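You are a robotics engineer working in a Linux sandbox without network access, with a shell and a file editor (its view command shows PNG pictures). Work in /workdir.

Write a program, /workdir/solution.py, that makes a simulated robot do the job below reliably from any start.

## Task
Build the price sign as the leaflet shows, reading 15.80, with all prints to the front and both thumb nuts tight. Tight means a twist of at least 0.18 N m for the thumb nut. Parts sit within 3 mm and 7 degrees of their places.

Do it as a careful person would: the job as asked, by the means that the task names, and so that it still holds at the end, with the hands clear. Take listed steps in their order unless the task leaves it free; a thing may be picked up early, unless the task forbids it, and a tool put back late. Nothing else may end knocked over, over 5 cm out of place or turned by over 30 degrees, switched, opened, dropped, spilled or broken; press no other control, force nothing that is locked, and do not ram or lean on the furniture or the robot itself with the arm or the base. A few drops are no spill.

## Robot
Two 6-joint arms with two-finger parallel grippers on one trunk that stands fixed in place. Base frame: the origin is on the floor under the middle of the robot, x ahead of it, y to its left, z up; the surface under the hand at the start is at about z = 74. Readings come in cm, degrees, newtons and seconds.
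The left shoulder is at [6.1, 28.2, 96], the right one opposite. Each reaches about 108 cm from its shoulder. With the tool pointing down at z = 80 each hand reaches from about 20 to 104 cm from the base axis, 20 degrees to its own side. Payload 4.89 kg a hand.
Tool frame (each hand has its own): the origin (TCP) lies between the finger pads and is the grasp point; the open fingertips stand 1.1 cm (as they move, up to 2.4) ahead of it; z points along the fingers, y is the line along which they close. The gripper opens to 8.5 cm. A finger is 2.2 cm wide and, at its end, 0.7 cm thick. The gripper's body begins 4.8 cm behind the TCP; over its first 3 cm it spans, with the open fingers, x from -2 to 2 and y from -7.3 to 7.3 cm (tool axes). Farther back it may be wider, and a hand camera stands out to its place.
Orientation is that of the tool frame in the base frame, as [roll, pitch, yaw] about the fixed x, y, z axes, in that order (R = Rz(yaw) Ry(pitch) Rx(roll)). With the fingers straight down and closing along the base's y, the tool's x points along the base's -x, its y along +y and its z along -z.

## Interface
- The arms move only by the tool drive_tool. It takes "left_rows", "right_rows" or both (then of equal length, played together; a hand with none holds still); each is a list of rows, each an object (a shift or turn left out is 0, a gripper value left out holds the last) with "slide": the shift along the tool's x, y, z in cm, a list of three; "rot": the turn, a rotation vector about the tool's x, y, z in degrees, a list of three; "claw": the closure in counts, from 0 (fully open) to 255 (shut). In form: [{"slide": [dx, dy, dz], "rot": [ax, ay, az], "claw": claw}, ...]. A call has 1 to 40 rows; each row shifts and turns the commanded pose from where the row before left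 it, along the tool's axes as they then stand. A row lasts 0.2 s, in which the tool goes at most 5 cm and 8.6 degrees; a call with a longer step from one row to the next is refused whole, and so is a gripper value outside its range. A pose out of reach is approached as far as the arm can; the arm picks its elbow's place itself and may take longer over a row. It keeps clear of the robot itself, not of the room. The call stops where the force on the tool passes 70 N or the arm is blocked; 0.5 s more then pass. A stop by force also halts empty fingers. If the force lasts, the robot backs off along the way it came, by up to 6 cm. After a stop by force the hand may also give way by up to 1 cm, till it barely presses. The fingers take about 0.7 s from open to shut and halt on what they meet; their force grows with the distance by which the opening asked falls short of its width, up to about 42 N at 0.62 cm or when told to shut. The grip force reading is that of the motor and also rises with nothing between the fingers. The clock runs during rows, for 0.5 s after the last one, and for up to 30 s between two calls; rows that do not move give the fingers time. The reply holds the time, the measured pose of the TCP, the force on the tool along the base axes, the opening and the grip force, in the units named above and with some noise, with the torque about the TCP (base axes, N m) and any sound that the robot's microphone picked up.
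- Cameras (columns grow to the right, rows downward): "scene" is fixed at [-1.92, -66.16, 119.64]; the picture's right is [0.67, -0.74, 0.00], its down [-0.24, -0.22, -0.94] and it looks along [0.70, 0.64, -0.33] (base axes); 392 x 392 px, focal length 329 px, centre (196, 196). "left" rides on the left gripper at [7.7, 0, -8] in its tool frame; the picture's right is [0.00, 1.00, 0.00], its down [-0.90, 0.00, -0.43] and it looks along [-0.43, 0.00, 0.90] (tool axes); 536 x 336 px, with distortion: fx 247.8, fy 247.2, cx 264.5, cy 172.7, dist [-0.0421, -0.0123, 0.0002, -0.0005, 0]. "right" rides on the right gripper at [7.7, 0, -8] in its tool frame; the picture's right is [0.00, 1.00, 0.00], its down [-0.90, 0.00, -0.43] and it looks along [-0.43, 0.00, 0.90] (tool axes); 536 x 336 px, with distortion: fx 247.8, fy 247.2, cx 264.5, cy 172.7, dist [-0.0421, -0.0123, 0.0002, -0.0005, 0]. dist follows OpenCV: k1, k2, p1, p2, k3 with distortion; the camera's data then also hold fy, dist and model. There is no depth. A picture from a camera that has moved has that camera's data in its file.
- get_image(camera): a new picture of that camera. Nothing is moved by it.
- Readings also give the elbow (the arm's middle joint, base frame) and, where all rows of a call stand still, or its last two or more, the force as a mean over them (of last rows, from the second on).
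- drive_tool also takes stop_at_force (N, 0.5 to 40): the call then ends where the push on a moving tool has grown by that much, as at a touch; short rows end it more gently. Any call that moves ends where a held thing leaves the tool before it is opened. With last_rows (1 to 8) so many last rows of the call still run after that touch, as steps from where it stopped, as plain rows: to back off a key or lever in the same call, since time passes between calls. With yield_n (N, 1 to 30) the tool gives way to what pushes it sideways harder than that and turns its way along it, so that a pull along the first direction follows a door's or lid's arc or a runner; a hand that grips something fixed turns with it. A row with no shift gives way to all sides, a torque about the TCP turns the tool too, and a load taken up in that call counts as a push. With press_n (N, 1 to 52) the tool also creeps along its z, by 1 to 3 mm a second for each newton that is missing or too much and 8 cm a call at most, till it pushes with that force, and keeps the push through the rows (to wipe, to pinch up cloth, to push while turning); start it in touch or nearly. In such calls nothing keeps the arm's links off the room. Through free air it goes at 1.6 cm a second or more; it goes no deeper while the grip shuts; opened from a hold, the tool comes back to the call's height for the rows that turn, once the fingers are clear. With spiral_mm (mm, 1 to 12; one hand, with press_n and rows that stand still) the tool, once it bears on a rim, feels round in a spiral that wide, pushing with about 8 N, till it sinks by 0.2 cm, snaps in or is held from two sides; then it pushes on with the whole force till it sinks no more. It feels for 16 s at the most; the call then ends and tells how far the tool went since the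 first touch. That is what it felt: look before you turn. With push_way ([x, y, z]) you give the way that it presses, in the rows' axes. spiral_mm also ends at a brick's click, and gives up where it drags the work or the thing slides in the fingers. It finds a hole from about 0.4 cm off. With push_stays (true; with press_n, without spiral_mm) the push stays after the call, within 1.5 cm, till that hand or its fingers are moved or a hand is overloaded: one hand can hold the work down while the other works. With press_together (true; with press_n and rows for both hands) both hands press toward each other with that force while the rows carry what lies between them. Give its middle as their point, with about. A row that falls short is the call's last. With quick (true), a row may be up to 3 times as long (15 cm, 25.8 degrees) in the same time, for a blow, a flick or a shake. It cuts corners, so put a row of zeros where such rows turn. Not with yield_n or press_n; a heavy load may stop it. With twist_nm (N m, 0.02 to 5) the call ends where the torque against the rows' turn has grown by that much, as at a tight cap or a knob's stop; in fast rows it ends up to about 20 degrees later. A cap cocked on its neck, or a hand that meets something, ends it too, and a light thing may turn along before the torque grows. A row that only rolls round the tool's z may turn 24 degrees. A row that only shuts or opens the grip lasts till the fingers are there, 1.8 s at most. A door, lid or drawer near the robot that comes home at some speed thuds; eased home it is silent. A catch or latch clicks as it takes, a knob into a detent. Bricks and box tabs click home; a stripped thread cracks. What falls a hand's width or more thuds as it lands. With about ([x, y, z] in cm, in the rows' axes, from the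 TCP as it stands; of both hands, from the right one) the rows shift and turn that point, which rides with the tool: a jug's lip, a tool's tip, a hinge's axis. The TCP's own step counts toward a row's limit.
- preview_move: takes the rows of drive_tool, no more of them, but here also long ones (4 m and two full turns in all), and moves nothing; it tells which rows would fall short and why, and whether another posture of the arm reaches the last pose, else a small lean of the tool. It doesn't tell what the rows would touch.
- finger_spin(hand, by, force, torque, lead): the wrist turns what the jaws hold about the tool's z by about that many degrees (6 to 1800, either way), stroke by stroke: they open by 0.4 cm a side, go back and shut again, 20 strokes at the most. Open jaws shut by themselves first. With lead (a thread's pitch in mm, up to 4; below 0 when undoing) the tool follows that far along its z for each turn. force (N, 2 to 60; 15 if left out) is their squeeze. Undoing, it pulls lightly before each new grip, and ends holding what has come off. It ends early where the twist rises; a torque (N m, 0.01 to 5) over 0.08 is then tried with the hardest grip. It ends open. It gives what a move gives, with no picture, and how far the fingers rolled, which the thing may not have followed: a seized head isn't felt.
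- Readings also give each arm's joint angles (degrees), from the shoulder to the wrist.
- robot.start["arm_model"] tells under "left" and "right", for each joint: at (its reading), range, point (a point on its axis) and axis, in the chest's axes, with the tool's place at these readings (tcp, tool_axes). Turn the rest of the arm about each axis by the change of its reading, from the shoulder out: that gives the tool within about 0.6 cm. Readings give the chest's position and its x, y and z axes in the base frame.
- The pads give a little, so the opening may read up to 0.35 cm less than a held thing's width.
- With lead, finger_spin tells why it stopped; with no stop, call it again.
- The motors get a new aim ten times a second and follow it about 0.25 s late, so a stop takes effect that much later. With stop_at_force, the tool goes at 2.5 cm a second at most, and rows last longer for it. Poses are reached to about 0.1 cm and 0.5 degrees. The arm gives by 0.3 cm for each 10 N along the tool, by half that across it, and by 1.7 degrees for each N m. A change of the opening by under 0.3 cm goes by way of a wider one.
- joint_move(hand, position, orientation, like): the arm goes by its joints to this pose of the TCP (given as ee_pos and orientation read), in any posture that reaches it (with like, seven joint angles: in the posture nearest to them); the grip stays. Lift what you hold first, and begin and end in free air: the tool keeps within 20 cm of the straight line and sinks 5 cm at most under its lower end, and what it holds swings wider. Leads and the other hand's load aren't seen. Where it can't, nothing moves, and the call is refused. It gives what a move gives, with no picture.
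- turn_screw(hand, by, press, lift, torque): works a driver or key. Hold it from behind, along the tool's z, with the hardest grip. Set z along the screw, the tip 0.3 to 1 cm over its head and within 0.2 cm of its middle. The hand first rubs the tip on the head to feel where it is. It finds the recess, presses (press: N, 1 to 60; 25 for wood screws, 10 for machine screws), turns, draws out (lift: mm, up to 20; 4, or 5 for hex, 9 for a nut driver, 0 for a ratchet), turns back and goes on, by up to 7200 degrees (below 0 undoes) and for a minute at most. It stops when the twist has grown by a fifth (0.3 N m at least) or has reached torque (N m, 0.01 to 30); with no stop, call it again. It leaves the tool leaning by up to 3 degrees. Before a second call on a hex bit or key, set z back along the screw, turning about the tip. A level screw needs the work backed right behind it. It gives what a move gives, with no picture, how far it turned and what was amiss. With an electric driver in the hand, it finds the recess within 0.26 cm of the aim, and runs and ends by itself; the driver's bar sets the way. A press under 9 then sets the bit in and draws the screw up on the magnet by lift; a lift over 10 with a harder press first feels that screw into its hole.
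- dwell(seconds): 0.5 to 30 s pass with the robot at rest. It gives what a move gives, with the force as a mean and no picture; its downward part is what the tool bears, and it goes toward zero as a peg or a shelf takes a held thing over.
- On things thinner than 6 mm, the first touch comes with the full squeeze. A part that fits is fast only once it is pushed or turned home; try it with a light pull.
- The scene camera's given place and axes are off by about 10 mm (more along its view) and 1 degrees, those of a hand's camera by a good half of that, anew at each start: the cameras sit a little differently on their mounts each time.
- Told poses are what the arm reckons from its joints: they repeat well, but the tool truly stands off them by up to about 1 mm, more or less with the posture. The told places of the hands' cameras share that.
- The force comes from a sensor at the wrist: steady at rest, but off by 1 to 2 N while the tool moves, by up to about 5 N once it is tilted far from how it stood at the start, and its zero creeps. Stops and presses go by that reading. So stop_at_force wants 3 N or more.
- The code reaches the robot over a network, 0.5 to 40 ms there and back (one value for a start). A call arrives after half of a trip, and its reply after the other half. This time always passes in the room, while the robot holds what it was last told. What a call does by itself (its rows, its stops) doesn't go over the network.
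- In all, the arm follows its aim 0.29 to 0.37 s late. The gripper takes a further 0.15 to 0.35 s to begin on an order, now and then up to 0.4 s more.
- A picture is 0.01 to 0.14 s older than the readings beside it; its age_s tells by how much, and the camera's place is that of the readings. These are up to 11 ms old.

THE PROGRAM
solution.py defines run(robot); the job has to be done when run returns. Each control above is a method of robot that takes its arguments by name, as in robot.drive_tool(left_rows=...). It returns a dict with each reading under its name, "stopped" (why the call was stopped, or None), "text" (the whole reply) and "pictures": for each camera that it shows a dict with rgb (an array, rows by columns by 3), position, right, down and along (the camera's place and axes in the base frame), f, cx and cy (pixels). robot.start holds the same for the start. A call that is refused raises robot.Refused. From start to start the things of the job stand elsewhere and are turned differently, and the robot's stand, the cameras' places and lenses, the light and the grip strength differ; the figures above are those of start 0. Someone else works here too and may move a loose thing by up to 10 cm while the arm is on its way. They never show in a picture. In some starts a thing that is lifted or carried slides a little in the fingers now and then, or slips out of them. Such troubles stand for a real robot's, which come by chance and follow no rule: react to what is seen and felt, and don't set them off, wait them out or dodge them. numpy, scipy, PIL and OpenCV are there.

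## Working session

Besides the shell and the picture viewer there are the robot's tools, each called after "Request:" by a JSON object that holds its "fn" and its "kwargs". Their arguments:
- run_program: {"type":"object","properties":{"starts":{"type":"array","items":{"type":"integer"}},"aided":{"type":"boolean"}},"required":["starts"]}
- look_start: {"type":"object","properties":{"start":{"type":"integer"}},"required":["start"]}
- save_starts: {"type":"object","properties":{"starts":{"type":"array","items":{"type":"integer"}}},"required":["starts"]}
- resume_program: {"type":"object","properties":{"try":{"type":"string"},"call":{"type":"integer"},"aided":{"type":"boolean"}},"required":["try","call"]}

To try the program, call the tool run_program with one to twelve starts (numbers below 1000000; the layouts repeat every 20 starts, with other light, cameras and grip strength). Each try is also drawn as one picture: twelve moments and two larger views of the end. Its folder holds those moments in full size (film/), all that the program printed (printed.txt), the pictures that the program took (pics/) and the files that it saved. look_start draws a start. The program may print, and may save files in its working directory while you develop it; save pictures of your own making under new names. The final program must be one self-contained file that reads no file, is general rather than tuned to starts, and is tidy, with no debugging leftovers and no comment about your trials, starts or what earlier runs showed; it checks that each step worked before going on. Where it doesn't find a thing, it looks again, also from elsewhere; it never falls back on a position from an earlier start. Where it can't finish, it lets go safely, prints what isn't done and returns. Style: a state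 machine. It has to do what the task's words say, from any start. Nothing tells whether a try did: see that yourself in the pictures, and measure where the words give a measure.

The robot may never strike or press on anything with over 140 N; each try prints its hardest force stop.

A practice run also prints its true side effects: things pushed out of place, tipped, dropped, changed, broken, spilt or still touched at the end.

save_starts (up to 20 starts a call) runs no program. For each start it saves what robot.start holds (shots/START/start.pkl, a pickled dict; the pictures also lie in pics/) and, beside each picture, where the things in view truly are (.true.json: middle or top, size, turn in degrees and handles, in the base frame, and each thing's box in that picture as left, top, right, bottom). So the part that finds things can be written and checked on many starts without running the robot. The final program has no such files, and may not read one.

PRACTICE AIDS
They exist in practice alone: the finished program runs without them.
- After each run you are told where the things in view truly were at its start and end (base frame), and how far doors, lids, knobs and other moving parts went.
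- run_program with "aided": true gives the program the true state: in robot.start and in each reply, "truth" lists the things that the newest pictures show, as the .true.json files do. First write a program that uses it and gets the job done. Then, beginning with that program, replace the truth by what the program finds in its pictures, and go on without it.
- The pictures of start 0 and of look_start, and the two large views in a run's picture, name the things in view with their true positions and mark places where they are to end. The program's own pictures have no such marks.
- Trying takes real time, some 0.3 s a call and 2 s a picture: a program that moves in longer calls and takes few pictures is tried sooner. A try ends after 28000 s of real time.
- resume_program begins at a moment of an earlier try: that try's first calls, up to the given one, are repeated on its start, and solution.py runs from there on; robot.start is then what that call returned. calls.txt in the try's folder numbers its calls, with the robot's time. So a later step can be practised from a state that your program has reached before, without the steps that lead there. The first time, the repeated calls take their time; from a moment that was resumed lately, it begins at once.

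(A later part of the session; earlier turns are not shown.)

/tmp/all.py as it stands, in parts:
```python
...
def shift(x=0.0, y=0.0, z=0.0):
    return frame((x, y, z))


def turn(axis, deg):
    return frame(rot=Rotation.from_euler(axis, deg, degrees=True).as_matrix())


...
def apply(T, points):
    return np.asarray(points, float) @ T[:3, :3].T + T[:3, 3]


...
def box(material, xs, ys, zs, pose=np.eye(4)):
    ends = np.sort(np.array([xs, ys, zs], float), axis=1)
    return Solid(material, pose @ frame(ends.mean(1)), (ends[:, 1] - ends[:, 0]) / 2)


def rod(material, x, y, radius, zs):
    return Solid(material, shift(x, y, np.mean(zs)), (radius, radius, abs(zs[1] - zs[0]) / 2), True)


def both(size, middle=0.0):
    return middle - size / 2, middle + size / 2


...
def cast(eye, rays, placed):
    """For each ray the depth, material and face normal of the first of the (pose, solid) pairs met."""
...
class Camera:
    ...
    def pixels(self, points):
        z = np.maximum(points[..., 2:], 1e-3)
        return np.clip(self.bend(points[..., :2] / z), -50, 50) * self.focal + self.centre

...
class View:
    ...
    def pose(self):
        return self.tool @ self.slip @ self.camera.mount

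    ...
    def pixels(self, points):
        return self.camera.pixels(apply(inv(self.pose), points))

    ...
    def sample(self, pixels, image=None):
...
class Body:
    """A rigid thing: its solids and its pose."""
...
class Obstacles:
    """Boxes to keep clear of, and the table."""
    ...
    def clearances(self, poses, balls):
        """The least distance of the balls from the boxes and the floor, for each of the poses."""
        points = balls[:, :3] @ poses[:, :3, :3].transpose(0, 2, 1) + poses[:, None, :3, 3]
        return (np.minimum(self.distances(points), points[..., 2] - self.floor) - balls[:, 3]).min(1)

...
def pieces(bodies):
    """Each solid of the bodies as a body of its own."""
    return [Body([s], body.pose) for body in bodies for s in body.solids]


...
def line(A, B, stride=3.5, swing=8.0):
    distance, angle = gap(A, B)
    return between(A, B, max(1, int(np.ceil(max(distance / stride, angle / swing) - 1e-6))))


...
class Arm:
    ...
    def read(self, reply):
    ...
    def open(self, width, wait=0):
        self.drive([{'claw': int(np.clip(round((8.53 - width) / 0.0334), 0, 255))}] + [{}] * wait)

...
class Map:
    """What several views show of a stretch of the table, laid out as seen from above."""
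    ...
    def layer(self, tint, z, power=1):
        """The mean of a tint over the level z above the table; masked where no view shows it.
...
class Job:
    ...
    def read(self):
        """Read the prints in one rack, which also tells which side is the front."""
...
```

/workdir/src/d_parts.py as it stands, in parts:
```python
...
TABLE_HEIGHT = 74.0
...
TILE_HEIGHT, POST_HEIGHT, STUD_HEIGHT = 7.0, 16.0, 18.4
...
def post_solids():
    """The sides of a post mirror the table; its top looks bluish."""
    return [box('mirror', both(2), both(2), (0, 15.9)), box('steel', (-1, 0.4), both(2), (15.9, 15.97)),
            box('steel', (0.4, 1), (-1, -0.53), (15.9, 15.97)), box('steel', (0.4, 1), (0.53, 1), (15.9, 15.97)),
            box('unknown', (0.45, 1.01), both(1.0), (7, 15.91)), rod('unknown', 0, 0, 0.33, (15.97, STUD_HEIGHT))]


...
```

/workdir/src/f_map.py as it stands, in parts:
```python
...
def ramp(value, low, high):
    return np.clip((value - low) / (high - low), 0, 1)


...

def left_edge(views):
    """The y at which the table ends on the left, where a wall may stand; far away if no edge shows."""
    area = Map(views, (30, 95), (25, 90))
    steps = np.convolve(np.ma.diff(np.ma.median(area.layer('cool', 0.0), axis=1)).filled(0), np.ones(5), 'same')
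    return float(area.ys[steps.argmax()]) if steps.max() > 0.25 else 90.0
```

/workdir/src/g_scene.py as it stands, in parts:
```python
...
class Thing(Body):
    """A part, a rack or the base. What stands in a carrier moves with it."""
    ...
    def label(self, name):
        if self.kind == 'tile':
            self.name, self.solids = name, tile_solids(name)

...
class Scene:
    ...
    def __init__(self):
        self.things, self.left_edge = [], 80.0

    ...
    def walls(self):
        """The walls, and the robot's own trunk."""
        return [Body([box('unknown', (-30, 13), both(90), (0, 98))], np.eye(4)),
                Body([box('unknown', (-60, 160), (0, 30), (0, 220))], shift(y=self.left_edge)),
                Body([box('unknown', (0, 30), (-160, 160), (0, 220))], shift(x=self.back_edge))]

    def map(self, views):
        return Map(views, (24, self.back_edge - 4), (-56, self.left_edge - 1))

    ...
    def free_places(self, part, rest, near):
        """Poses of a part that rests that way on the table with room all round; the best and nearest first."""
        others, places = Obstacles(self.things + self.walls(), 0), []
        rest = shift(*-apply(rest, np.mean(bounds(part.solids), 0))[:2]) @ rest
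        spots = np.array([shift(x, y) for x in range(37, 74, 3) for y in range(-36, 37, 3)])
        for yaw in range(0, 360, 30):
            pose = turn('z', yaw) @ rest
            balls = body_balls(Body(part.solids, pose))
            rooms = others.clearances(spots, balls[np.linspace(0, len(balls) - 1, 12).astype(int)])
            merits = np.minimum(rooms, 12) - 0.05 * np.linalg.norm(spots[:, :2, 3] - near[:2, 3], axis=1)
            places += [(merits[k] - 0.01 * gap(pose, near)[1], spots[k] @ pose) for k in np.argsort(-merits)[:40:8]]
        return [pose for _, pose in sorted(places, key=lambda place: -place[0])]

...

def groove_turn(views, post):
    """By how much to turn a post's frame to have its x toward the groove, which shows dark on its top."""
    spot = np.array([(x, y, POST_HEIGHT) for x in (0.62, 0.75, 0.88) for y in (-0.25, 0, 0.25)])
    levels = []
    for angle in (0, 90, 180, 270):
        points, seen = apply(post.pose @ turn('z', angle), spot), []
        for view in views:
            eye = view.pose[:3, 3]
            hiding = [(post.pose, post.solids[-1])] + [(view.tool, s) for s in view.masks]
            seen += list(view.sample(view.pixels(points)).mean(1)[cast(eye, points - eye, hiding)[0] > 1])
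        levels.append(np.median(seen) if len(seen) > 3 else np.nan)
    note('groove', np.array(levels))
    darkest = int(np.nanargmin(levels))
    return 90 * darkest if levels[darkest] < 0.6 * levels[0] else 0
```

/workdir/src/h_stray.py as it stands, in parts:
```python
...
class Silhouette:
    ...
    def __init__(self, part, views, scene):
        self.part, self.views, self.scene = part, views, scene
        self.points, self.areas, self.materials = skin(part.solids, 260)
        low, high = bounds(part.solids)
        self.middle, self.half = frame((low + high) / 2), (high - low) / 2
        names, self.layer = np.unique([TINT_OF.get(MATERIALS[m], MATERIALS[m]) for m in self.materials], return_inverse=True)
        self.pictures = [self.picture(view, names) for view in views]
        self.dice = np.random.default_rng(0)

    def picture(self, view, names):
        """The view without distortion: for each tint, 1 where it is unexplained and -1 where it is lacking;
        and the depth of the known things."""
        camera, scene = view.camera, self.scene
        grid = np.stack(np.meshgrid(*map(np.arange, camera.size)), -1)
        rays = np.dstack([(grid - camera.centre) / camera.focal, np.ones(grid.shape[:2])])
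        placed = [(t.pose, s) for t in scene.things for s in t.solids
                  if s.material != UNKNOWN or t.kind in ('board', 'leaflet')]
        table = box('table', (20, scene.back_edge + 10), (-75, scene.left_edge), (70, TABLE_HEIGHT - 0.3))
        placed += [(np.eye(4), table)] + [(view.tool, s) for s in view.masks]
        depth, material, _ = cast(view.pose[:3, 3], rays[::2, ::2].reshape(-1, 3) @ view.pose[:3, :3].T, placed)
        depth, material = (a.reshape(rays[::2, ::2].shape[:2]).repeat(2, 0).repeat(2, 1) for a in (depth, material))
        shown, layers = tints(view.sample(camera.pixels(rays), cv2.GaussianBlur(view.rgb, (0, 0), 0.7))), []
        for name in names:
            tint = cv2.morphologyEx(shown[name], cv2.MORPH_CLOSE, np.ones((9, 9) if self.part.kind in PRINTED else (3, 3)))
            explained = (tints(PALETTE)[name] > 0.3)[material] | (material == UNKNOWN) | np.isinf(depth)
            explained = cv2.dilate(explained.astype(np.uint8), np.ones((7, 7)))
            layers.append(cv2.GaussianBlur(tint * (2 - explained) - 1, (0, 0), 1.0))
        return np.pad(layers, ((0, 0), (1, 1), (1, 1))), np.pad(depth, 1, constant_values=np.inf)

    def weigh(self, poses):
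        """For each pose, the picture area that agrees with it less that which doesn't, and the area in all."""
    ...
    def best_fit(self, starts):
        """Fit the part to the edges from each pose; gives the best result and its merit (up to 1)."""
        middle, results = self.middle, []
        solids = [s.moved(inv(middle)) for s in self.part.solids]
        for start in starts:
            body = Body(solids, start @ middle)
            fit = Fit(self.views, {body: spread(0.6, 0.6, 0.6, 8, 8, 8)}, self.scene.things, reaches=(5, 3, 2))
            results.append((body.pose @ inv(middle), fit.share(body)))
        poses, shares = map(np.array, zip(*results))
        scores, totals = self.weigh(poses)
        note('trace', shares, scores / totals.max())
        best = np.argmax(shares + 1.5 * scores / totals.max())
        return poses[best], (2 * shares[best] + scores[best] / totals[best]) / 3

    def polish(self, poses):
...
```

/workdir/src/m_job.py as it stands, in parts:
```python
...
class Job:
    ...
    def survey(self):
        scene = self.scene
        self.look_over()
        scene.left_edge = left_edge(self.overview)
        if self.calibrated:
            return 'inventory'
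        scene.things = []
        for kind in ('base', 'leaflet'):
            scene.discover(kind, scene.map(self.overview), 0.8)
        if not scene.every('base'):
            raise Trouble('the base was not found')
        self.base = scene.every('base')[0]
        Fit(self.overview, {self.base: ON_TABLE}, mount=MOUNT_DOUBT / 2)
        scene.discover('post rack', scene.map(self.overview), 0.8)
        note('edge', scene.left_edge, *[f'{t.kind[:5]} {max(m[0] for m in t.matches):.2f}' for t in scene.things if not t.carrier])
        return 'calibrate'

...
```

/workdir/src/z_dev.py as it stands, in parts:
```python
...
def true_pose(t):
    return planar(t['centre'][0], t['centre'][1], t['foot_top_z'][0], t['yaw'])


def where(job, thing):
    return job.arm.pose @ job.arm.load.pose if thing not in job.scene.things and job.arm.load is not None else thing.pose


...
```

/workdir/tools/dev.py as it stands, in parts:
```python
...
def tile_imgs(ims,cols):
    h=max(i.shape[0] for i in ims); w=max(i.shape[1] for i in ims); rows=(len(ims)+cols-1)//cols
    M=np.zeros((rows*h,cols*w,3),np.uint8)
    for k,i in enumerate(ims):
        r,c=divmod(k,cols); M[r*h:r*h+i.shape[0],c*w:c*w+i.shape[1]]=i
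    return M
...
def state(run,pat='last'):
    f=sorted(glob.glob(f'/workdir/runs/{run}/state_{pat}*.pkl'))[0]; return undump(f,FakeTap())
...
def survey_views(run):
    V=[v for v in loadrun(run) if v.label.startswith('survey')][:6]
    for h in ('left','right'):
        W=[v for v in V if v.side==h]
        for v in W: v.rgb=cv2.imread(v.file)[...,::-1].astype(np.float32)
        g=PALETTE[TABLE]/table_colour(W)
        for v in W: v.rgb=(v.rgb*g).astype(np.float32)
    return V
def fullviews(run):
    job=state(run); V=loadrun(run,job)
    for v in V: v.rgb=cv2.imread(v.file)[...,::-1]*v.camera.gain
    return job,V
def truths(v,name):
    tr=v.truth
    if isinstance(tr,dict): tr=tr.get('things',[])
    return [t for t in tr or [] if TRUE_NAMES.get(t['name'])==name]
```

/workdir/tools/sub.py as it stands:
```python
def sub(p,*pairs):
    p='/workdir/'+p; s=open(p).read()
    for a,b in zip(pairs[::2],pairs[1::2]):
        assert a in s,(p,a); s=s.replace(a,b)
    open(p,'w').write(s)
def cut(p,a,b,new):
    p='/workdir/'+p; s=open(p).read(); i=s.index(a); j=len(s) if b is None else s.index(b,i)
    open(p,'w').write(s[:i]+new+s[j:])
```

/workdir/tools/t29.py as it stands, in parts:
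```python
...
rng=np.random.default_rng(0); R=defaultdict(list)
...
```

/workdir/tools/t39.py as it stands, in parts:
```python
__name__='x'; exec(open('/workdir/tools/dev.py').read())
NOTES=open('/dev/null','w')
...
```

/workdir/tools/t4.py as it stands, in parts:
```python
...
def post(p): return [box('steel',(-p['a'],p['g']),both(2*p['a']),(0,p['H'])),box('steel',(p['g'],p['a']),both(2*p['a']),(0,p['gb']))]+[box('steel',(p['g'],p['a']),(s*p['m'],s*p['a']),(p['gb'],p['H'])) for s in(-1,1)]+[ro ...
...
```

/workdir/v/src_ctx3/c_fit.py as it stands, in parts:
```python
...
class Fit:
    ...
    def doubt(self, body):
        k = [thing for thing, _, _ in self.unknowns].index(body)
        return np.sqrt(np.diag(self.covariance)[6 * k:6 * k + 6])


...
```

View /workdir/pics/a.png

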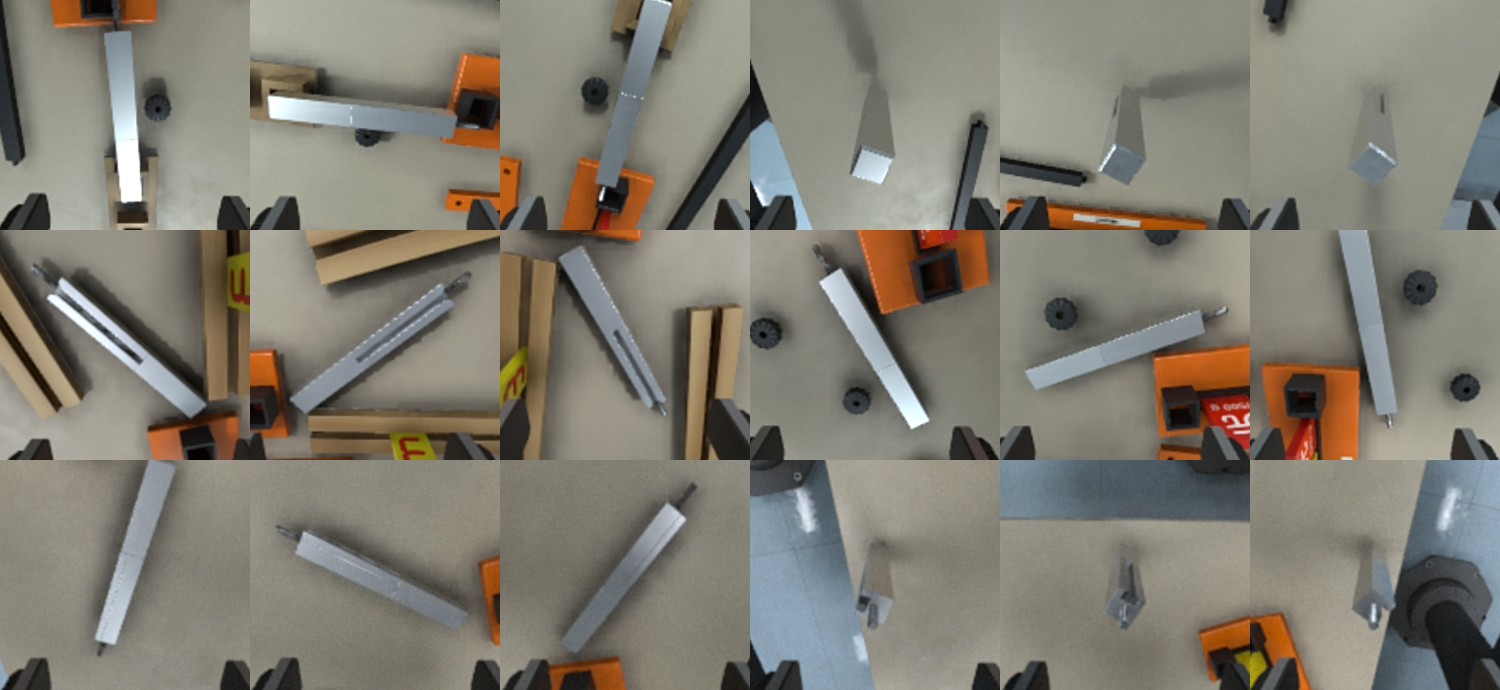

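```bash
cd /workdir; cat > /tmp/g.py <<'EOF'
exec(open('/workdir/tools/dev.py').read())
ims=[]
for run in sorted(glob.glob('runs/023_*')+glob.glob('runs/025_*')):
    run=os.path.basename(run); V=survey_views(run); job=state(run)
    A=Map(V,(0,120),(-110,100),1.0); L=A.layer('cool',0.0)
    im=np.dstack([np.where(L.mask,60,L.filled(0)*255),np.where(L.mask,0,L.filled(0)*255),np.where(L.mask,0,L.filled(0)*255)]).astype(np.uint8)
    for x in (20,30,40): cv2.line(im,(x,0),(x,8),(0,255,0))
    for y in (-80,-60,-40): cv2.line(im,(110,y+110),(120,y+110),(0,255,0))
    cv2.putText(im,run[9:],(60,12),0,.4,(0,0,255)); ims.append(im)
cv2.imwrite('/workdir/pics/a.png',cv2.resize(tile_imgs(ims,9),None,fx=1.3,fy=1.3))
EOF
python /tmp/g.py
```

```text
(no output)
```

View /workdir/pics/a.png

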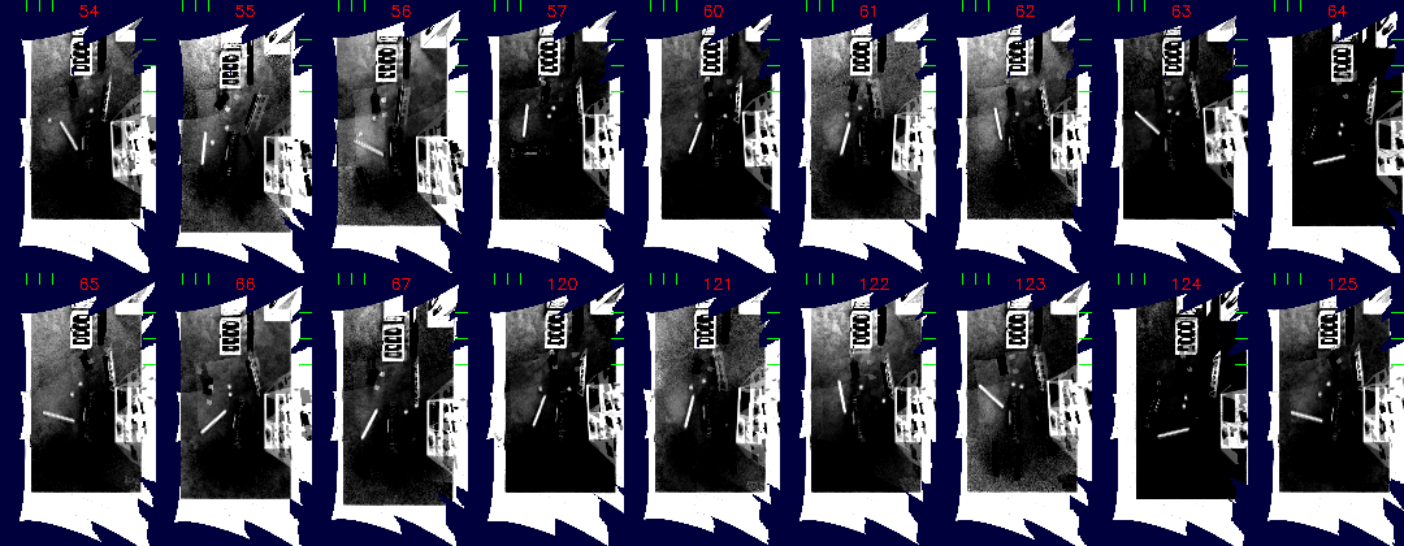

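```bash
cd /workdir; python - <<'EOF'
exec(open('/workdir/tools/sub.py').read())
cut('src/f_map.py',"def left_edge(views):",None,'''def table_edges(views):
    """The x at which the table begins, and the y at which it ends on the left, where a wall may stand."""
    def edge(area, axis, ticks, sign):
        profile = np.ma.median(area.layer('cool', 0.0), axis=axis)
        steps = sign * np.convolve(np.ma.diff(profile).filled(0), np.ones(5), 'same')
        return float(ticks[steps.argmax()] if steps.max() > 0.25 else ticks[-1 if sign > 0 else 0])

    front, left = Map(views, (14, 48), (-40, 45)), Map(views, (36, 95), (25, 90))
    return edge(front, 0, front.xs, -1), edge(left, 1, left.ys, 1)
''')
sub('src/m_job.py',"scene.left_edge = left_edge(self.overview)","scene.front_edge, scene.left_edge = table_edges(self.overview)",
"note('edge', scene.left_edge,","note('edge', scene.front_edge, scene.left_edge,")
sub('src/g_scene.py',"self.things, self.left_edge = [], 80.0","self.things, self.front_edge, self.left_edge = [], 20.0, 80.0",
"(-30, 13), both(90), (0, 98))","(-30, 20), both(90), (0, 100))",
"Map(views, (24, self.back_edge - 4)","Map(views, (self.front_edge + 1, self.back_edge - 4)",
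"""        others, places = Obstacles(self.things + self.walls(), 0), []
""","""        brink = Body([box('unknown', (0, self.front_edge + 3), both(200), (0, 100))], np.eye(4))
        others, places = Obstacles(self.things + self.walls() + [brink], 0), []
""","range(37, 74, 3)","range(41, 78, 3)")
sub('src/h_stray.py',"box('table', (20, scene.back_edge + 10), (-75, scene.left_edge)","box('table', (scene.front_edge + 1, scene.back_edge - 3), (-75, scene.left_edge - 1)",
"""        scores, totals = self.weigh(poses)
        note('trace', shares, scores / totals.max())
""","""        scores, totals = self.weigh(poses)
        afloat = self.supports.clearances(poses, np.c_[self.points, np.zeros(len(self.points))])
        shares -= 0.3 * ramp(afloat, 0.5, 1.5)
        note('trace', shares, scores / totals.max())
""",
"""        self.dice = np.random.default_rng(0)
""","""        self.supports = Obstacles(pieces(scene.things), TABLE_HEIGHT)
        self.dice = np.random.default_rng(0)
""")
sub('src/d_parts.py',"rod('unknown', 0, 0, 0.33, (15.97, STUD_HEIGHT))","rod('steel', 0, 0, 0.3, (15.97, STUD_HEIGHT))")
cut('src/g_scene.py',"def groove_turn(views, post):",None,'''def groove_turn(views, post):
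    """By how much to turn a post's frame to have its x toward the groove, which shows as a notch in its top:
    darker than that, or less blue. None if the views leave it in doubt."""
    spot = np.array([(x, y, POST_HEIGHT) for x in (0.55, 0.68, 0.8) for y in (-0.3, -0.1, 0.1, 0.3)])
    points = np.vstack([apply(post.pose @ turn('z', angle), spot) for angle in (0, 90, 180, 270)])
    stud, signs = rod('steel', 0, 0, 0.42, (POST_HEIGHT, STUD_HEIGHT + 0.1)), []
    for view in views:
        eye = view.pose[:3, 3]
        hidden = cast(eye, points - eye, [(post.pose, stud)] + [(view.tool, s) for s in view.masks])[0] < 1
        r, g, b = view.sample(view.pixels(points)).T
        sign = np.ma.array(12 * (r - b) / (r + g + b + 20) - np.log(r + g + b + 20), mask=hidden).reshape(4, -1)
        signs.append(sign - np.ma.median(sign))
    levels = np.ma.hstack(signs).mean(1).filled(0)
    note('groove', levels)
    second, best = np.argsort(levels)[-2:]
    return 90 * best if levels[best] - levels[second] > 0.15 else None
''')
EOF
cat > tools/t40.py <<'EOF'
exec(open('/workdir/tools/dev.py').read())
NOTES=open('/dev/null','w'); rng=np.random.default_rng(0); R={}
def note(*w):
    global LV
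    if w[0]=='groove': LV=w[1]
for run in sorted(glob.glob('runs/023_*')+glob.glob('runs/025_*')):
    run=os.path.basename(run); job,V=fullviews(run)
    print(run,table_edges(survey_views(run)),end=' ')
    for i,v in enumerate(V):
        if v.label=='approach post' and V[i-1].label!=v.label:
            ts=[t for t in truths(v,'post') if t['tilt']<2]
            if not ts: continue
            t=min(ts,key=lambda t:np.linalg.norm(np.array(t['centre'][:2])-v.tool[:2,3]))
            if np.linalg.norm(np.array(t['centre'][:2])-v.tool[:2,3])>3: continue
            stray=V[i-1].label.startswith('exam'); vs=V[i-3:i+1] if stray else V[i-1:i+1]
            for views,tag in ((vs,'all'),)+(((vs[:3],'exam'),) if stray else ()):
              for k in range(6):
                p=Thing('post',true_pose(t)@shift(*rng.normal(0,.04,2))); groove_turn(views,p)
                R.setdefault((stray,tag),[]).append(LV[0]-LV[1:].max())
print()
for k,r in R.items(): print(k,len(r),np.sort(r)[[0,1,3,6,len(r)//4,len(r)//2]])
EOF
python tools/t40.py; python tools/t29.py 023_start60 023_start61 023_start62 023_start65 2>&1 | grep post
```

```text
023_start54 (23.60000000000001, 58.19999999999988) 023_start55 (19.200000000000003, 67.79999999999984) 023_start56 (17.6, 62.599999999999866) 023_start57 (24.000000000000007, 57.79999999999988) 023_start60 (27.600000000000012, 57.79999999999988) 023_start61 (22.800000000000008, 57.399999999999885) 023_start62 (22.800000000000008, 57.79999999999988) 023_start63 (23.20000000000001, 57.399999999999885) 023_start64 (32.80000000000002, 62.599999999999866) 023_start65 (22.800000000000008, 57.79999999999988) 023_start66 (18.800000000000004, 62.599999999999866) 023_start67 (23.20000000000001, 67.39999999999985) 025_start120 (28.000000000000014, 57.79999999999988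) 025_start121 (24.000000000000007, 57.79999999999988) 025_start122 (22.800000000000008, 57.79999999999988) 025_start123 (23.20000000000001, 57.399999999999885) 025_start124 (32.80000000000002, 62.599999999999866) 025_start125 (23.60000000000001, 57.79999999999988) 
(False, 'all') 174 [0.295 0.47  0.555 0.574 0.963 1.114]
(True, 'all') 36 [0.504 0.588 0.603 0.65  0.667 0.749]
(True, 'exam') 36 [0.662 0.669 0.683 0.754 0.787 0.819]
post   n= 8 find min 0.67 med 0.72 | both min 0.67 0.69 | rms x 0.053 y 0.043 yaw 0.45 max 0.08 | false [0.23 0.2  0.19 0.18]
```

```bash
cd /workdir; grep -n -i preview runs/006_start12/calls.txt | head; grep -n -i -B3 -A3 "would" runs/006_start12/printed.txt | cut -c1-250 | head -30; cat > /tmp/x.py <<'EOF'
def run(robot):
    for rows in ([{'slide':[0,0,5]}],[{'slide':[0,0,5]},{'slide':[25,0,0]},{'slide':[0,0,10],'rot':[0,60,0]}],[{'slide':[0,-40,0]},{'slide':[25,0,0]}],[{'slide':[0,0,0]}]):
        r=robot.preview_move(left_rows=rows); print({k:v for k,v in r.items()})
EOF
cp /tmp/x.py solution.py
```

```text
40:40 57.4 s preview_move
58-{} 3 {} -> [35.89, -25.08, 76.38] [179.9, -0.1, -180.0] [-2.3, -0.7, 9.4] 55.3 None
59-{'slide': [0, 0, -1]} 1 {} -> [35.9, -25.08, 77.08] [179.9, -0.2, -180.0] [-0.2, -0.2, -0.4] 56.1 None
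60-{} 3 {} -> [35.91, -25.08, 77.08] [179.9, -0.2, -180.0] [-0.1, 0.1, -0.3] 57.4 None
61:right hand would fall short: row 1 (row 1: joint 3 at its end (1 is at the shoulder); short by 19.0 cm and 0.0 degrees; no clear posture reaches the last pose from here)
```

Request:
{"fn": "run_program", "kwargs": {"starts": [0], "aided": true}}

```text
start 0: the program ran to its end; ended at 0 s after 4 calls; force stops 0; side effects: none; picture: runs/026_start0/film.png
truly, at the start (base frame, cm): sign base middle [70.8, -1.8, 76.2], turned -88.0 degrees; number one tile middle [55.7, 26.4, 78.3], turned -75.0 degrees; number five tile middle [73.9, 18.9, 78.3], turned -91.0 degrees; decimal point tile middle [57.5, 20.0, 78.3], turned -75.0 degrees; number eight tile middle [74.4, 38.6, 78.3], turned -91.0 degrees; number zero tile middle [54.0, 32.8, 78.3], turned -75.0 degrees; unit tile middle [74.3, 32.0, 78.3], turned -91.0 degrees; grooved post middle [65.4, -35.3, 84.0], turned -103.0 degrees; grooved post middle [63.9, -42.2, 84.0], turned 77.0 degrees; middle bar middle [54.1, -4.4, 74.7], turned 111.0 degrees; name board middle [84.3, -31.1, 78.4], turned -87.0 degrees; top rail middle [80.1, 5.6, 75.3], turned -88.0 degrees; offer star middle [86.4, 24.2, 79.2], turned -97.0 degrees; thumb nut middle [54.8, -20.9, 74.8], turned -142.0 degrees; thumb nut middle [76.8, -21.3, 74.8], turned -175.0 degrees; number six tile middle [52.2, 39.1, 78.3], turned -75.0 degrees
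truly, at the end (base frame, cm): sign base middle [70.8, -1.8, 76.2], turned -88.0 degrees; number one tile middle [55.7, 26.4, 78.3], turned -75.0 degrees; number five tile middle [73.9, 18.9, 78.3], turned -91.0 degrees; decimal point tile middle [57.5, 20.0, 78.3], turned -75.0 degrees; number eight tile middle [74.4, 38.6, 78.3], turned -91.0 degrees; number zero tile middle [54.0, 32.8, 78.3], turned -75.0 degrees; unit tile middle [74.3, 32.0, 78.3], turned -91.0 degrees; grooved post middle [65.4, -35.3, 84.0], turned -103.0 degrees; grooved post middle [63.9, -42.2, 84.0], turned 77.0 degrees; middle bar middle [54.1, -4.4, 74.7], turned 111.0 degrees; name board middle [84.3, -31.1, 78.4], turned -87.0 degrees; top rail middle [80.1, 5.6, 75.3], turned -88.0 degrees; offer star middle [86.4, 24.2, 79.2], turned -97.0 degrees; thumb nut middle [54.8, -20.9, 74.8], turned -142.0 degrees; thumb nut middle [76.8, -21.3, 74.8], turned -175.0 degrees; number six tile middle [52.2, 39.1, 78.3], turned -75.0 degrees
'size': [2.6, 2.6, 1.6], 'yaw': -175.0, 'tilt': 0, 'foot_top_z': [74.0, 75.6]}, {'name': 'number six tile', 'centre': [52.2, 39.1, 78.3], 'size': [3.4, 0.9, 7.0], 'yaw': -75.0, 'tilt': 0, 'foot_top_z': [74.8, 81.8]}], 'pictures': {}}
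{'stopped': None, 'text': 'every row is in reach', 'every row is in reach': '', 'truth': [{'name': 'sign base', 'centre': [70.8, -1.8, 76.2], 'size': [30.4, 9.0, 4.4], 'yaw': -88.0, 'tilt': 0, 'foot_top_z': [74.0, 78.4]}, {'name': 'number one tile', 'centre': [55.7, 26.4, 78.3], 'size': [3.4, 0.9, 7.0], 'yaw': -75.0, 'tilt': 0, 'foot_top_z': [74.8, 81.8]}, {'name': 'number five tile', 'centre': [73.9, 18.9, 78.3], 'size': [3.4, 0.9, 7.0], 'yaw': -91.0, 'tilt': 0, 'foot_top_z': [74.8, 81.8]}, {'name': 'decimal point tile', 'centre': [57.5, 20.0, 78.3], 'size': [1.6, 0.9, 7.0], 'yaw': -75.0, 'tilt': 0, 'foot_top_z': [74.8, 81.8]}, {'name': 'number eight tile', 'centre': [74.4, 38.6, 78.3], 'size': [3.4, 0.9, 7.0], 'yaw': -91.0, 'tilt': 0, 'foot_top_z': [74.8, 81.8]}, {'name': 'number zero tile', 'centre': [54.0, 32.8, 78.3], 'size': [3.4, 0.9, 7.0], 'yaw': -75.0, 'tilt': 0, 'foot_top_z': [74.8, 81.8]}, {'name': 'unit tile', 'centre': [74.3, 32.0, 78.3], 'size': [4.2, 0.8, 7.0], 'yaw': -91.0, 'tilt': 0, 'foot_top_z': [74.8, 81.8]}, {'name': 'grooved post', 'centre': [65.4, -35.3, 84.0], 'size': [2.0, 2.0, 18.4], 'yaw': -103.0, 'tilt': 0, 'foot_top_z': [74.8, 93.2]}, {'name': 'grooved post', 'centre': [63.9, -42.2, 84.0], 'size': [2.0, 2.0, 18.4], 'yaw': 77.0, 'tilt': 0, 'foot_top_z': [74.8, 93.2]}, {'name': 'middle bar', 'centre': [54.1, -4.4, 74.7], 'size': [25.6, 1.8, 1.4], 'yaw': 111.0, 'tilt': 0, 'foot_top_z': [74.0, 75.4]}, {'name': 'name board', 'centre': [84.3, -31.1, 78.4], 'size': [25.6, 0.4, 7.2], 'yaw': -87.0, 'tilt': 0, 'foot_top_z': [74.8, 82.0]}, {'name': 'top rail', 'centre': [80.1, 5.6, 75.3], 'size': [29.2, 2.4, 2.6], 'yaw': -88.0, 'tilt': 0, 'foot_top_z': [74.0, 76.6]}, {'name': 'offer star', 'centre': [86.4, 24.2, 79.2], 'size': [7.2, 0.4, 8.8], 'yaw': -97.0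, 'tilt': 0, 'foot_top_z': [74.8, 83.6]}, {'name': 'thumb nut', 'centre': [54.8, -20.9, 74.8], 'size': [2.6, 2.6, 1.6], 'yaw': -142.0, 'tilt': 0, 'foot_top_z': [74.0, 75.6]}, {'name': 'thumb nut', 'centre': [76.8, -21.3, 74.8], 'size': [2.6, 2.6, 1.6], 'yaw': -175.0, 'tilt': 0, 'foot_top_z': [74.0, 75.6]}, {'name': 'number six tile', 'centre': [52.2, 39.1, 78.3], 'size': [3.4, 0.9, 7.0], 'yaw': -75.0, 'tilt': 0, 'foot_top_z': [74.8, 81.8]}], 'pictures': {}}
```

```bash
cd /workdir; grep -o "'text': '[^']*'" runs/026_start0/printed.txt
```

```text
'text': 'every row is in reach'
'text': 'every row is in reach'
'text': 'left hand would fall short: row 1, 2 (row 1: the arm would meet the other arm; short by 5.7 cm and 0.0 degrees; another posture of the arm reaches the last pose)'
'text': 'every row is in reach'
```

```bash
cd /workdir; for s in 120 121 122 123 124 125; do echo == $s; grep -E "TRACED|pinch|  set |SETBACK (set|resc|exam)|DROP" runs/025_start$s/notes.txt | awk '/TRACED.*bar/{exit} {print}' | cut -c5-112 | sed 's/stopped in row/row/' | grep -v "^DROP" | head -32; done | head -120
```

```text
== 120
TRACED 105 5 at [72.9  6.8 77.2] tilt 90 True err [-0.06 -0.    0.06] tilt 90
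pinch left 0.79 0.83 lean 30.02 60.06 rest 0.0 0.0
pinched 0.89 27.6 [0.3 0.  0.4] [-0.03  0.1   0.04 -0.19  0.01 -0.09]
set row 17 (l [-0.7  0.3 -0.2] [ 0.02 -0.02  0.08 -0.1   0.06  0.13]
SETBACK examine the 5 was not found
TRACED 147 5 at [40.1 18.  77.5] tilt 0 True err [-0.09 -0.02  0.02] tilt 0
TRACED 201 . at [64.5 14.1 74.8] tilt 90 True err [ 0.04 -0.06  0.02] tilt 90
pinch left 0.79 0.75 lean 60.0 30.0 rest 0.0 0.0
pinched 0.81 27.4 [ 0.4 -0.7  1.5] [ 0.06  0.06 -0.01  0.01  0.3  -0.18]
set row 17 (l [0.8 0.1 1.1] [-0.02  0.06  0.1   0.    0.2   0.  ]
TRACED 230 . at [39.9 17.9 77.5] tilt 0 True err [ 0.07 -0.04  0.  ] tilt 0
TRACED 279 8 at [70.7 -1.8 79.4] tilt 12 True err [0.04 0.02 0.02] tilt 12
pinch left 0.79 1.1 lean 1.45 12.01 rest 0.0 0.0
pinched 0.89 27.2 [ 3.5 -0.3  0.8] [-0.03  0.09  0.01 -0.05  0.1   0.06]
set row 18 (l [1.1 0.  1.8] [ 0.07  0.12 -0.    0.2  -0.11 -0.24]
TRACED 303 8 at [40.2 -8.9 77.5] tilt 0 True err [-0.09 -0.06  0.  ] tilt 0
TRACED 354 0 at [49.9 31.4 75.6] tilt 71 False err [-0.05 -0.02 -0.01] tilt 111
pinch left 3.36 0.85 lean 15.01 55.53 rest 0.0 0.0
pinched 3.4 27.5 [ 0.7 -0.1  0.2] [-0.06  0.02 -0.04 -0.07  0.1   0.19]
set row 18 (l [ 1.2 -0.9  1.9] [ 0.06  0.03  0.05 -0.13  0.06  0.28]
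TRACED 380 0 at [40.1 24.1 77.5] tilt 180 True err [-0.    0.01  0.02] tilt 180
pinch left 0.79 -1.22 lean 60.0 30.0 rest 90.0 0.03
pinched 0.89 27.9 [ 0.1 -0.7  0.2] [-0.03  0.06 -0.06  0.14  0.1   0.03]
set row 13 (l [ 1.  -1.1  2.7] [ 0.59 -0.   -0.03 -0.15  0.1  -0.09]
SETBACK set_down the left arm was stopped: it fell short
TRACED 420 0 at [40.2 23.5 75.7] tilt 90 True err [0.05 0.01 0.02] tilt 90
pinch left 0.79 0.83 lean 30.0 60.0 rest 0.0 0.0
pinched 0.93 27.8 [ 1.  -0.5  1.5] [-0.04  0.   -0.06  0.42  0.2  -0.2 ]
set row 18 (l [ 0.1 -0.3  1.2] [ 0.01 -0.01  0.09  0.05 -0.1  -0.09]
TRACED 448 0 at [36.5 26.8 77.5] tilt 0 True err [ 0.05 -0.09  0.02] tilt 0
TRACED 523 post at [65.1 22.1 75. ] tilt 90 True err [ 0.08 -0.1   0.  ] tilt 90
pinch left 2.0 0.68 lean 45.0 45.0 rest 0.0 0.0
== 121
TRACED 93 5 at [64.4  2.3 79. ] tilt 0 True err [-0.07 -0.04  0.08] tilt 0
TRACED 144 . at [47.3 12.1 77.5] tilt 0 True err [-0.08  0.04  0.  ] tilt 0
TRACED 205 8 at [63.9 -2.6 79.4] tilt 5 False err [-0.13 -0.8  -0.01] tilt 14
pinch left 0.79 1.01 lean 15.9 15.79 rest 0.0 0.0
pinched 0.92 42.8 [-0.1 -0.6  0.5] [-0.05  0.01 -0.07  0.23  0.17 -0.06]
set row 16 (l [-0.2  0.   1. ] [ 0.01 -0.04  0.28 -0.1   0.19  0.17]
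TRACED 232 8 at [ 37.  -13.8  77.5] tilt 0 True err [-0.09  0.02  0.02] tilt 0
TRACED 307 unit at [68.4  0.  75.9] tilt 89 True err [-0.12 -0.05  0.15] tilt 90
pinch left 6.95 -0.92 lean 1.31 0.89 rest 90.0 0.0
pinched 7.0 42.8 [0.2 1.  2.4] [ 0.04  0.01 -0.13 -0.09 -0.09 -0.38]
set row 21 (l [0.2 0.2 0.8] [-0.04  0.03  0.1  -0.2   0.2   0.09]
TRACED 334 unit at [ 36.8 -33.   74.4] tilt 90 True err [-0.02 -0.04 -0.  ] tilt 90
pinch right 4.16 0.47 lean 30.0 60.0 rest 0.0 0.0
pinched 4.2 42.7 [ 0.2 -1.7  1.3] [-0.02  0.01  0.01 -0.01 -0.2   0.16]
set row 18 (r [ 1.   1.4 -2.9] [-0.07 -0.04  0.08  0.2   0.05 -0.21]
TRACED 360 unit at [ 37.  -29.9  77.5] tilt 0 True err [-0.05 -0.05  0.  ] tilt 0
TRACED 410 post at [ 54.8 -35.2  84. ] tilt 0 True err [ 0.06 -0.05  0.  ] tilt 0
pinch right 2.0 1.08 lean 15.0 15.0 rest 0.0 0.0
pinched 2.0 42.8 [-0.3  0.  -1.2] [-0.01  0.02  0.03 -0.11  0.1   0.04]
set row 16 (r [-1.1 -0.1 -0.6] [ 0.06  0.01  0.04 -0.1  -0.2   0.13]
TRACED 436 post at [ 37.1 -36.   83.2] tilt 0 True err [ 0.02 -0.01 -0.  ] tilt 0
TRACED 490 post at [ 59.3 -31.8  83.2] tilt 0 True err [ 0.06 -0.02  0.  ] tilt 0
== 122
TRACED 95 5 at [63.3 23.  77.7] tilt 91 True err [-0.06  0.    0.01] tilt 90
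pinch left 0.79 0.68 lean 30.05 60.63 rest 0.0 0.0
pinched 0.87 29.5 [ 0.4 -0.3 -0.8] [-0.    0.04  0.02  0.    0.09 -0.22]
set row 15 (l [-1.3  2.   1.9] [-0.06 -0.04  0.12  0.24  0.08  0.16]
TRACED 120 5 at [43.  18.1 77.5] tilt 0 True err [-0.03  0.03  0.02] tilt 0
TRACED 174 . at [59.5 -0.7 77.6] tilt 89 True err [ 0.01  0.02 -0.05] tilt 90
pinch left 0.79 0.88 lean 30.0 59.39 rest 0.0 0.0
pinched 0.8 30.0 [-0.2  0.7  0.5] [-0.07 -0.03  0.05  0.07  0.    0.16]
set row 18 (l [ 0.2 -0.2 -1.8] [-0.1   0.02  0.1  -0.   -0.21 -0.1 ]
TRACED 197 . at [43.   9.1 77.5] tilt 0 True err [-0.04  0.01  0.  ] tilt 0
TRACED 224 . at [47.7 11.8 74.8] tilt 90 True err [-0.07 -0.08  0.02] tilt 90
pinch left 0.79 0.74 lean 30.0 60.0 rest 0.0 0.0
pinched 0.87 29.5 [-0.2  0.2 -1. ] [-0.05  0.02 -0.02 -0.26 -0.    0.07]
set row 17 (l [-1.6  1.8  2.1] [ 0.1   0.02  0.11 -0.1  -0.1  -0.03]
TRACED 247 . at [43.   8.9 77.5] tilt 0 True err [-0.05  0.05  0.02] tilt 0
TRACED 298 8 at [62.4 17.4 74.4] tilt 90 True err [-0.07  0.05 -0.  ] tilt 90
pinch left 6.95 -0.92 lean 0.0 0.0 rest 90.0 0.06
pinched 6.99 29.6 [-0.2  0.6 -0.1] [ 0.04 -0.01 -0.   -0.1   0.1   0.27]
set None [ 0.   0.4 -0.1] [ 0.02 -0.04  0.    0.1   0.   -0.1 ]
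TRACED 323 8 at [40.  18.  74.4] tilt 90 True err [-0.05 -0.04 -0.  ] tilt 90
pinch left 3.36 0.47 lean 30.0 60.0 rest 0.0 0.0
pinched 3.4 29.4 [ 0.1  0.5 -0.8] [-0.05  0.08 -0.    0.08 -0.1  -0.21]
SETBACK set_down the part slipped out of the fingers
TRACED 348 8 at [35.8 16.2 74.4] tilt 90 True err [-0.   -0.03 -0.  ] tilt 90
pinch left 3.36 0.47 lean 30.0 60.0 rest 0.0 0.0
pinched 3.4 30.3 [ 0.1  0.4 -1.1] [ 0.03  0.01 -0.04  0.04 -0.    0.07]
set row 17 (l [-1.2  1.7  1.7] [ 0.01  0.02  0.09  0.    0.05 -0.21]
TRACED 376 8 at [37.  15.  77.5] tilt 0 True err [ 0.01 -0.02  0.02] tilt 0
TRACED 448 unit at [58.3 -9.5 79.1] tilt 1 True err [0.02 0.02 0.04] tilt 0
TRACED 498 post at [ 67.2 -24.2  75. ] tilt 90 True err [-0.13  0.09  0.  ] tilt 90
pinch right 2.0 0.68 lean 45.0 45.0 rest 0.0 0.0
pinched 1.99 29.8 [2.  0.7 2.3] [ 0.01 -0.05 -0.01  0.3  -0.2  -0.  ]
== 123
TRACED 68 1 at [51.8 17.7 74.4] tilt 90 False err [ 0.01  0.03 -0.  ] tilt 90
pinch left 3.36 0.39 lean 30.0 60.0 rest 0.0 0.0
pinched 3.39 19.8 [-0.3 -2.1  1.4] [-0.03 -0.04 -0.01 -0.27 -0.2  -0.05]
set row 18 (l [-1.5  0.2  0.8] [-0.03  0.1   0.03  0.3   0.   -0.  ]
SETBACK set_down the left arm was stopped: it fell short
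TRACED 100 1 at [40.1  6.  77.5] tilt 180 True err [ 0.03 -0.    0.04] tilt 180
pinch left 0.79 -1.22 lean 60.0 30.0 rest 90.0 0.03
pinched 0.9 19.9 [-1.7 -2.2  1.7] [-0.05 -0.03 -0.    0.07 -0.1  -0.1 ]
set None [ 0.6 -0.2  1. ] [-0.01  0.02  0.05  0.05 -0.1   0.26]
TRACED 124 1 at [40.1  6.  75.7] tilt 90 True err [-0.07 -0.04  0.02] tilt 90
pinch left 0.79 0.83 lean 30.0 60.0 rest 0.0 0.0
pinched 0.9 19.7 [-0.8 -1.3  1.2] [-0.05  0.09  0.05  0.08  0.    0.21]
set row 17 (l [ 3.1 -0.8  3.5] [-0.04 -0.06  0.07 -0.25 -0.   -0.23]
SETBACK set_down the left arm was stopped: it fell short
== 124
TRACED 68 1 at [60.  29.9 74.4] tilt 90 True err [-0.04  0.06 -0.  ] tilt 90
pinch left 3.36 0.47 lean 30.0 60.0 rest 0.0 0.0
pinched 3.4 25.6 [0.  2.3 0.1] [-0.06  0.03 -0.08 -0.15 -0.1  -0.08]
set row 18 (l [-0.8 -0.8 -1.3] [-0.01 -0.06  0.01 -0.1   0.05  0.29]
TRACED 99 1 at [49.1 29.9 77.5] tilt 0 True err [-0.    0.06  0.02] tilt 0
TRACED 145 5 at [73.5 26.4 74.4] tilt 90 True err [-0.06 -0.02 -0.  ] tilt 90
pinch left 6.95 -0.92 lean 0.0 0.0 rest 90.0 0.06
pinched 7.0 26.3 [ 0.3  0.  -0.6] [-0.    0.03  0.01  0.    0.2   0.01]
set None [ 0.3 -0.1 -0.4] [-0.04 -0.06 -0.05 -0.    0.2  -0.  ]
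TRACED 174 5 at [46.  33.  74.4] tilt 90 True err [-0.08  0.03 -0.  ] tilt 90
pinch left 3.36 0.47 lean 30.0 60.0 rest 0.0 0.0
pinched 3.4 25.7 [ 1.2  0.5 -1.7] [-0.03 -0.06 -0.04  0.07 -0.   -0.22]
set row 18 (l [-1.6  1.2  1.6] [-0.07 -0.01  0.03  0.2   0.1  -0.23]
TRACED 197 5 at [45.9 30.  77.5] tilt 0 True err [-0.05  0.03  0.02] tilt 0
TRACED 267 8 at [70.7 31.4 75.7] tilt 90 True err [-0.02  0.04  0.02] tilt 90
```

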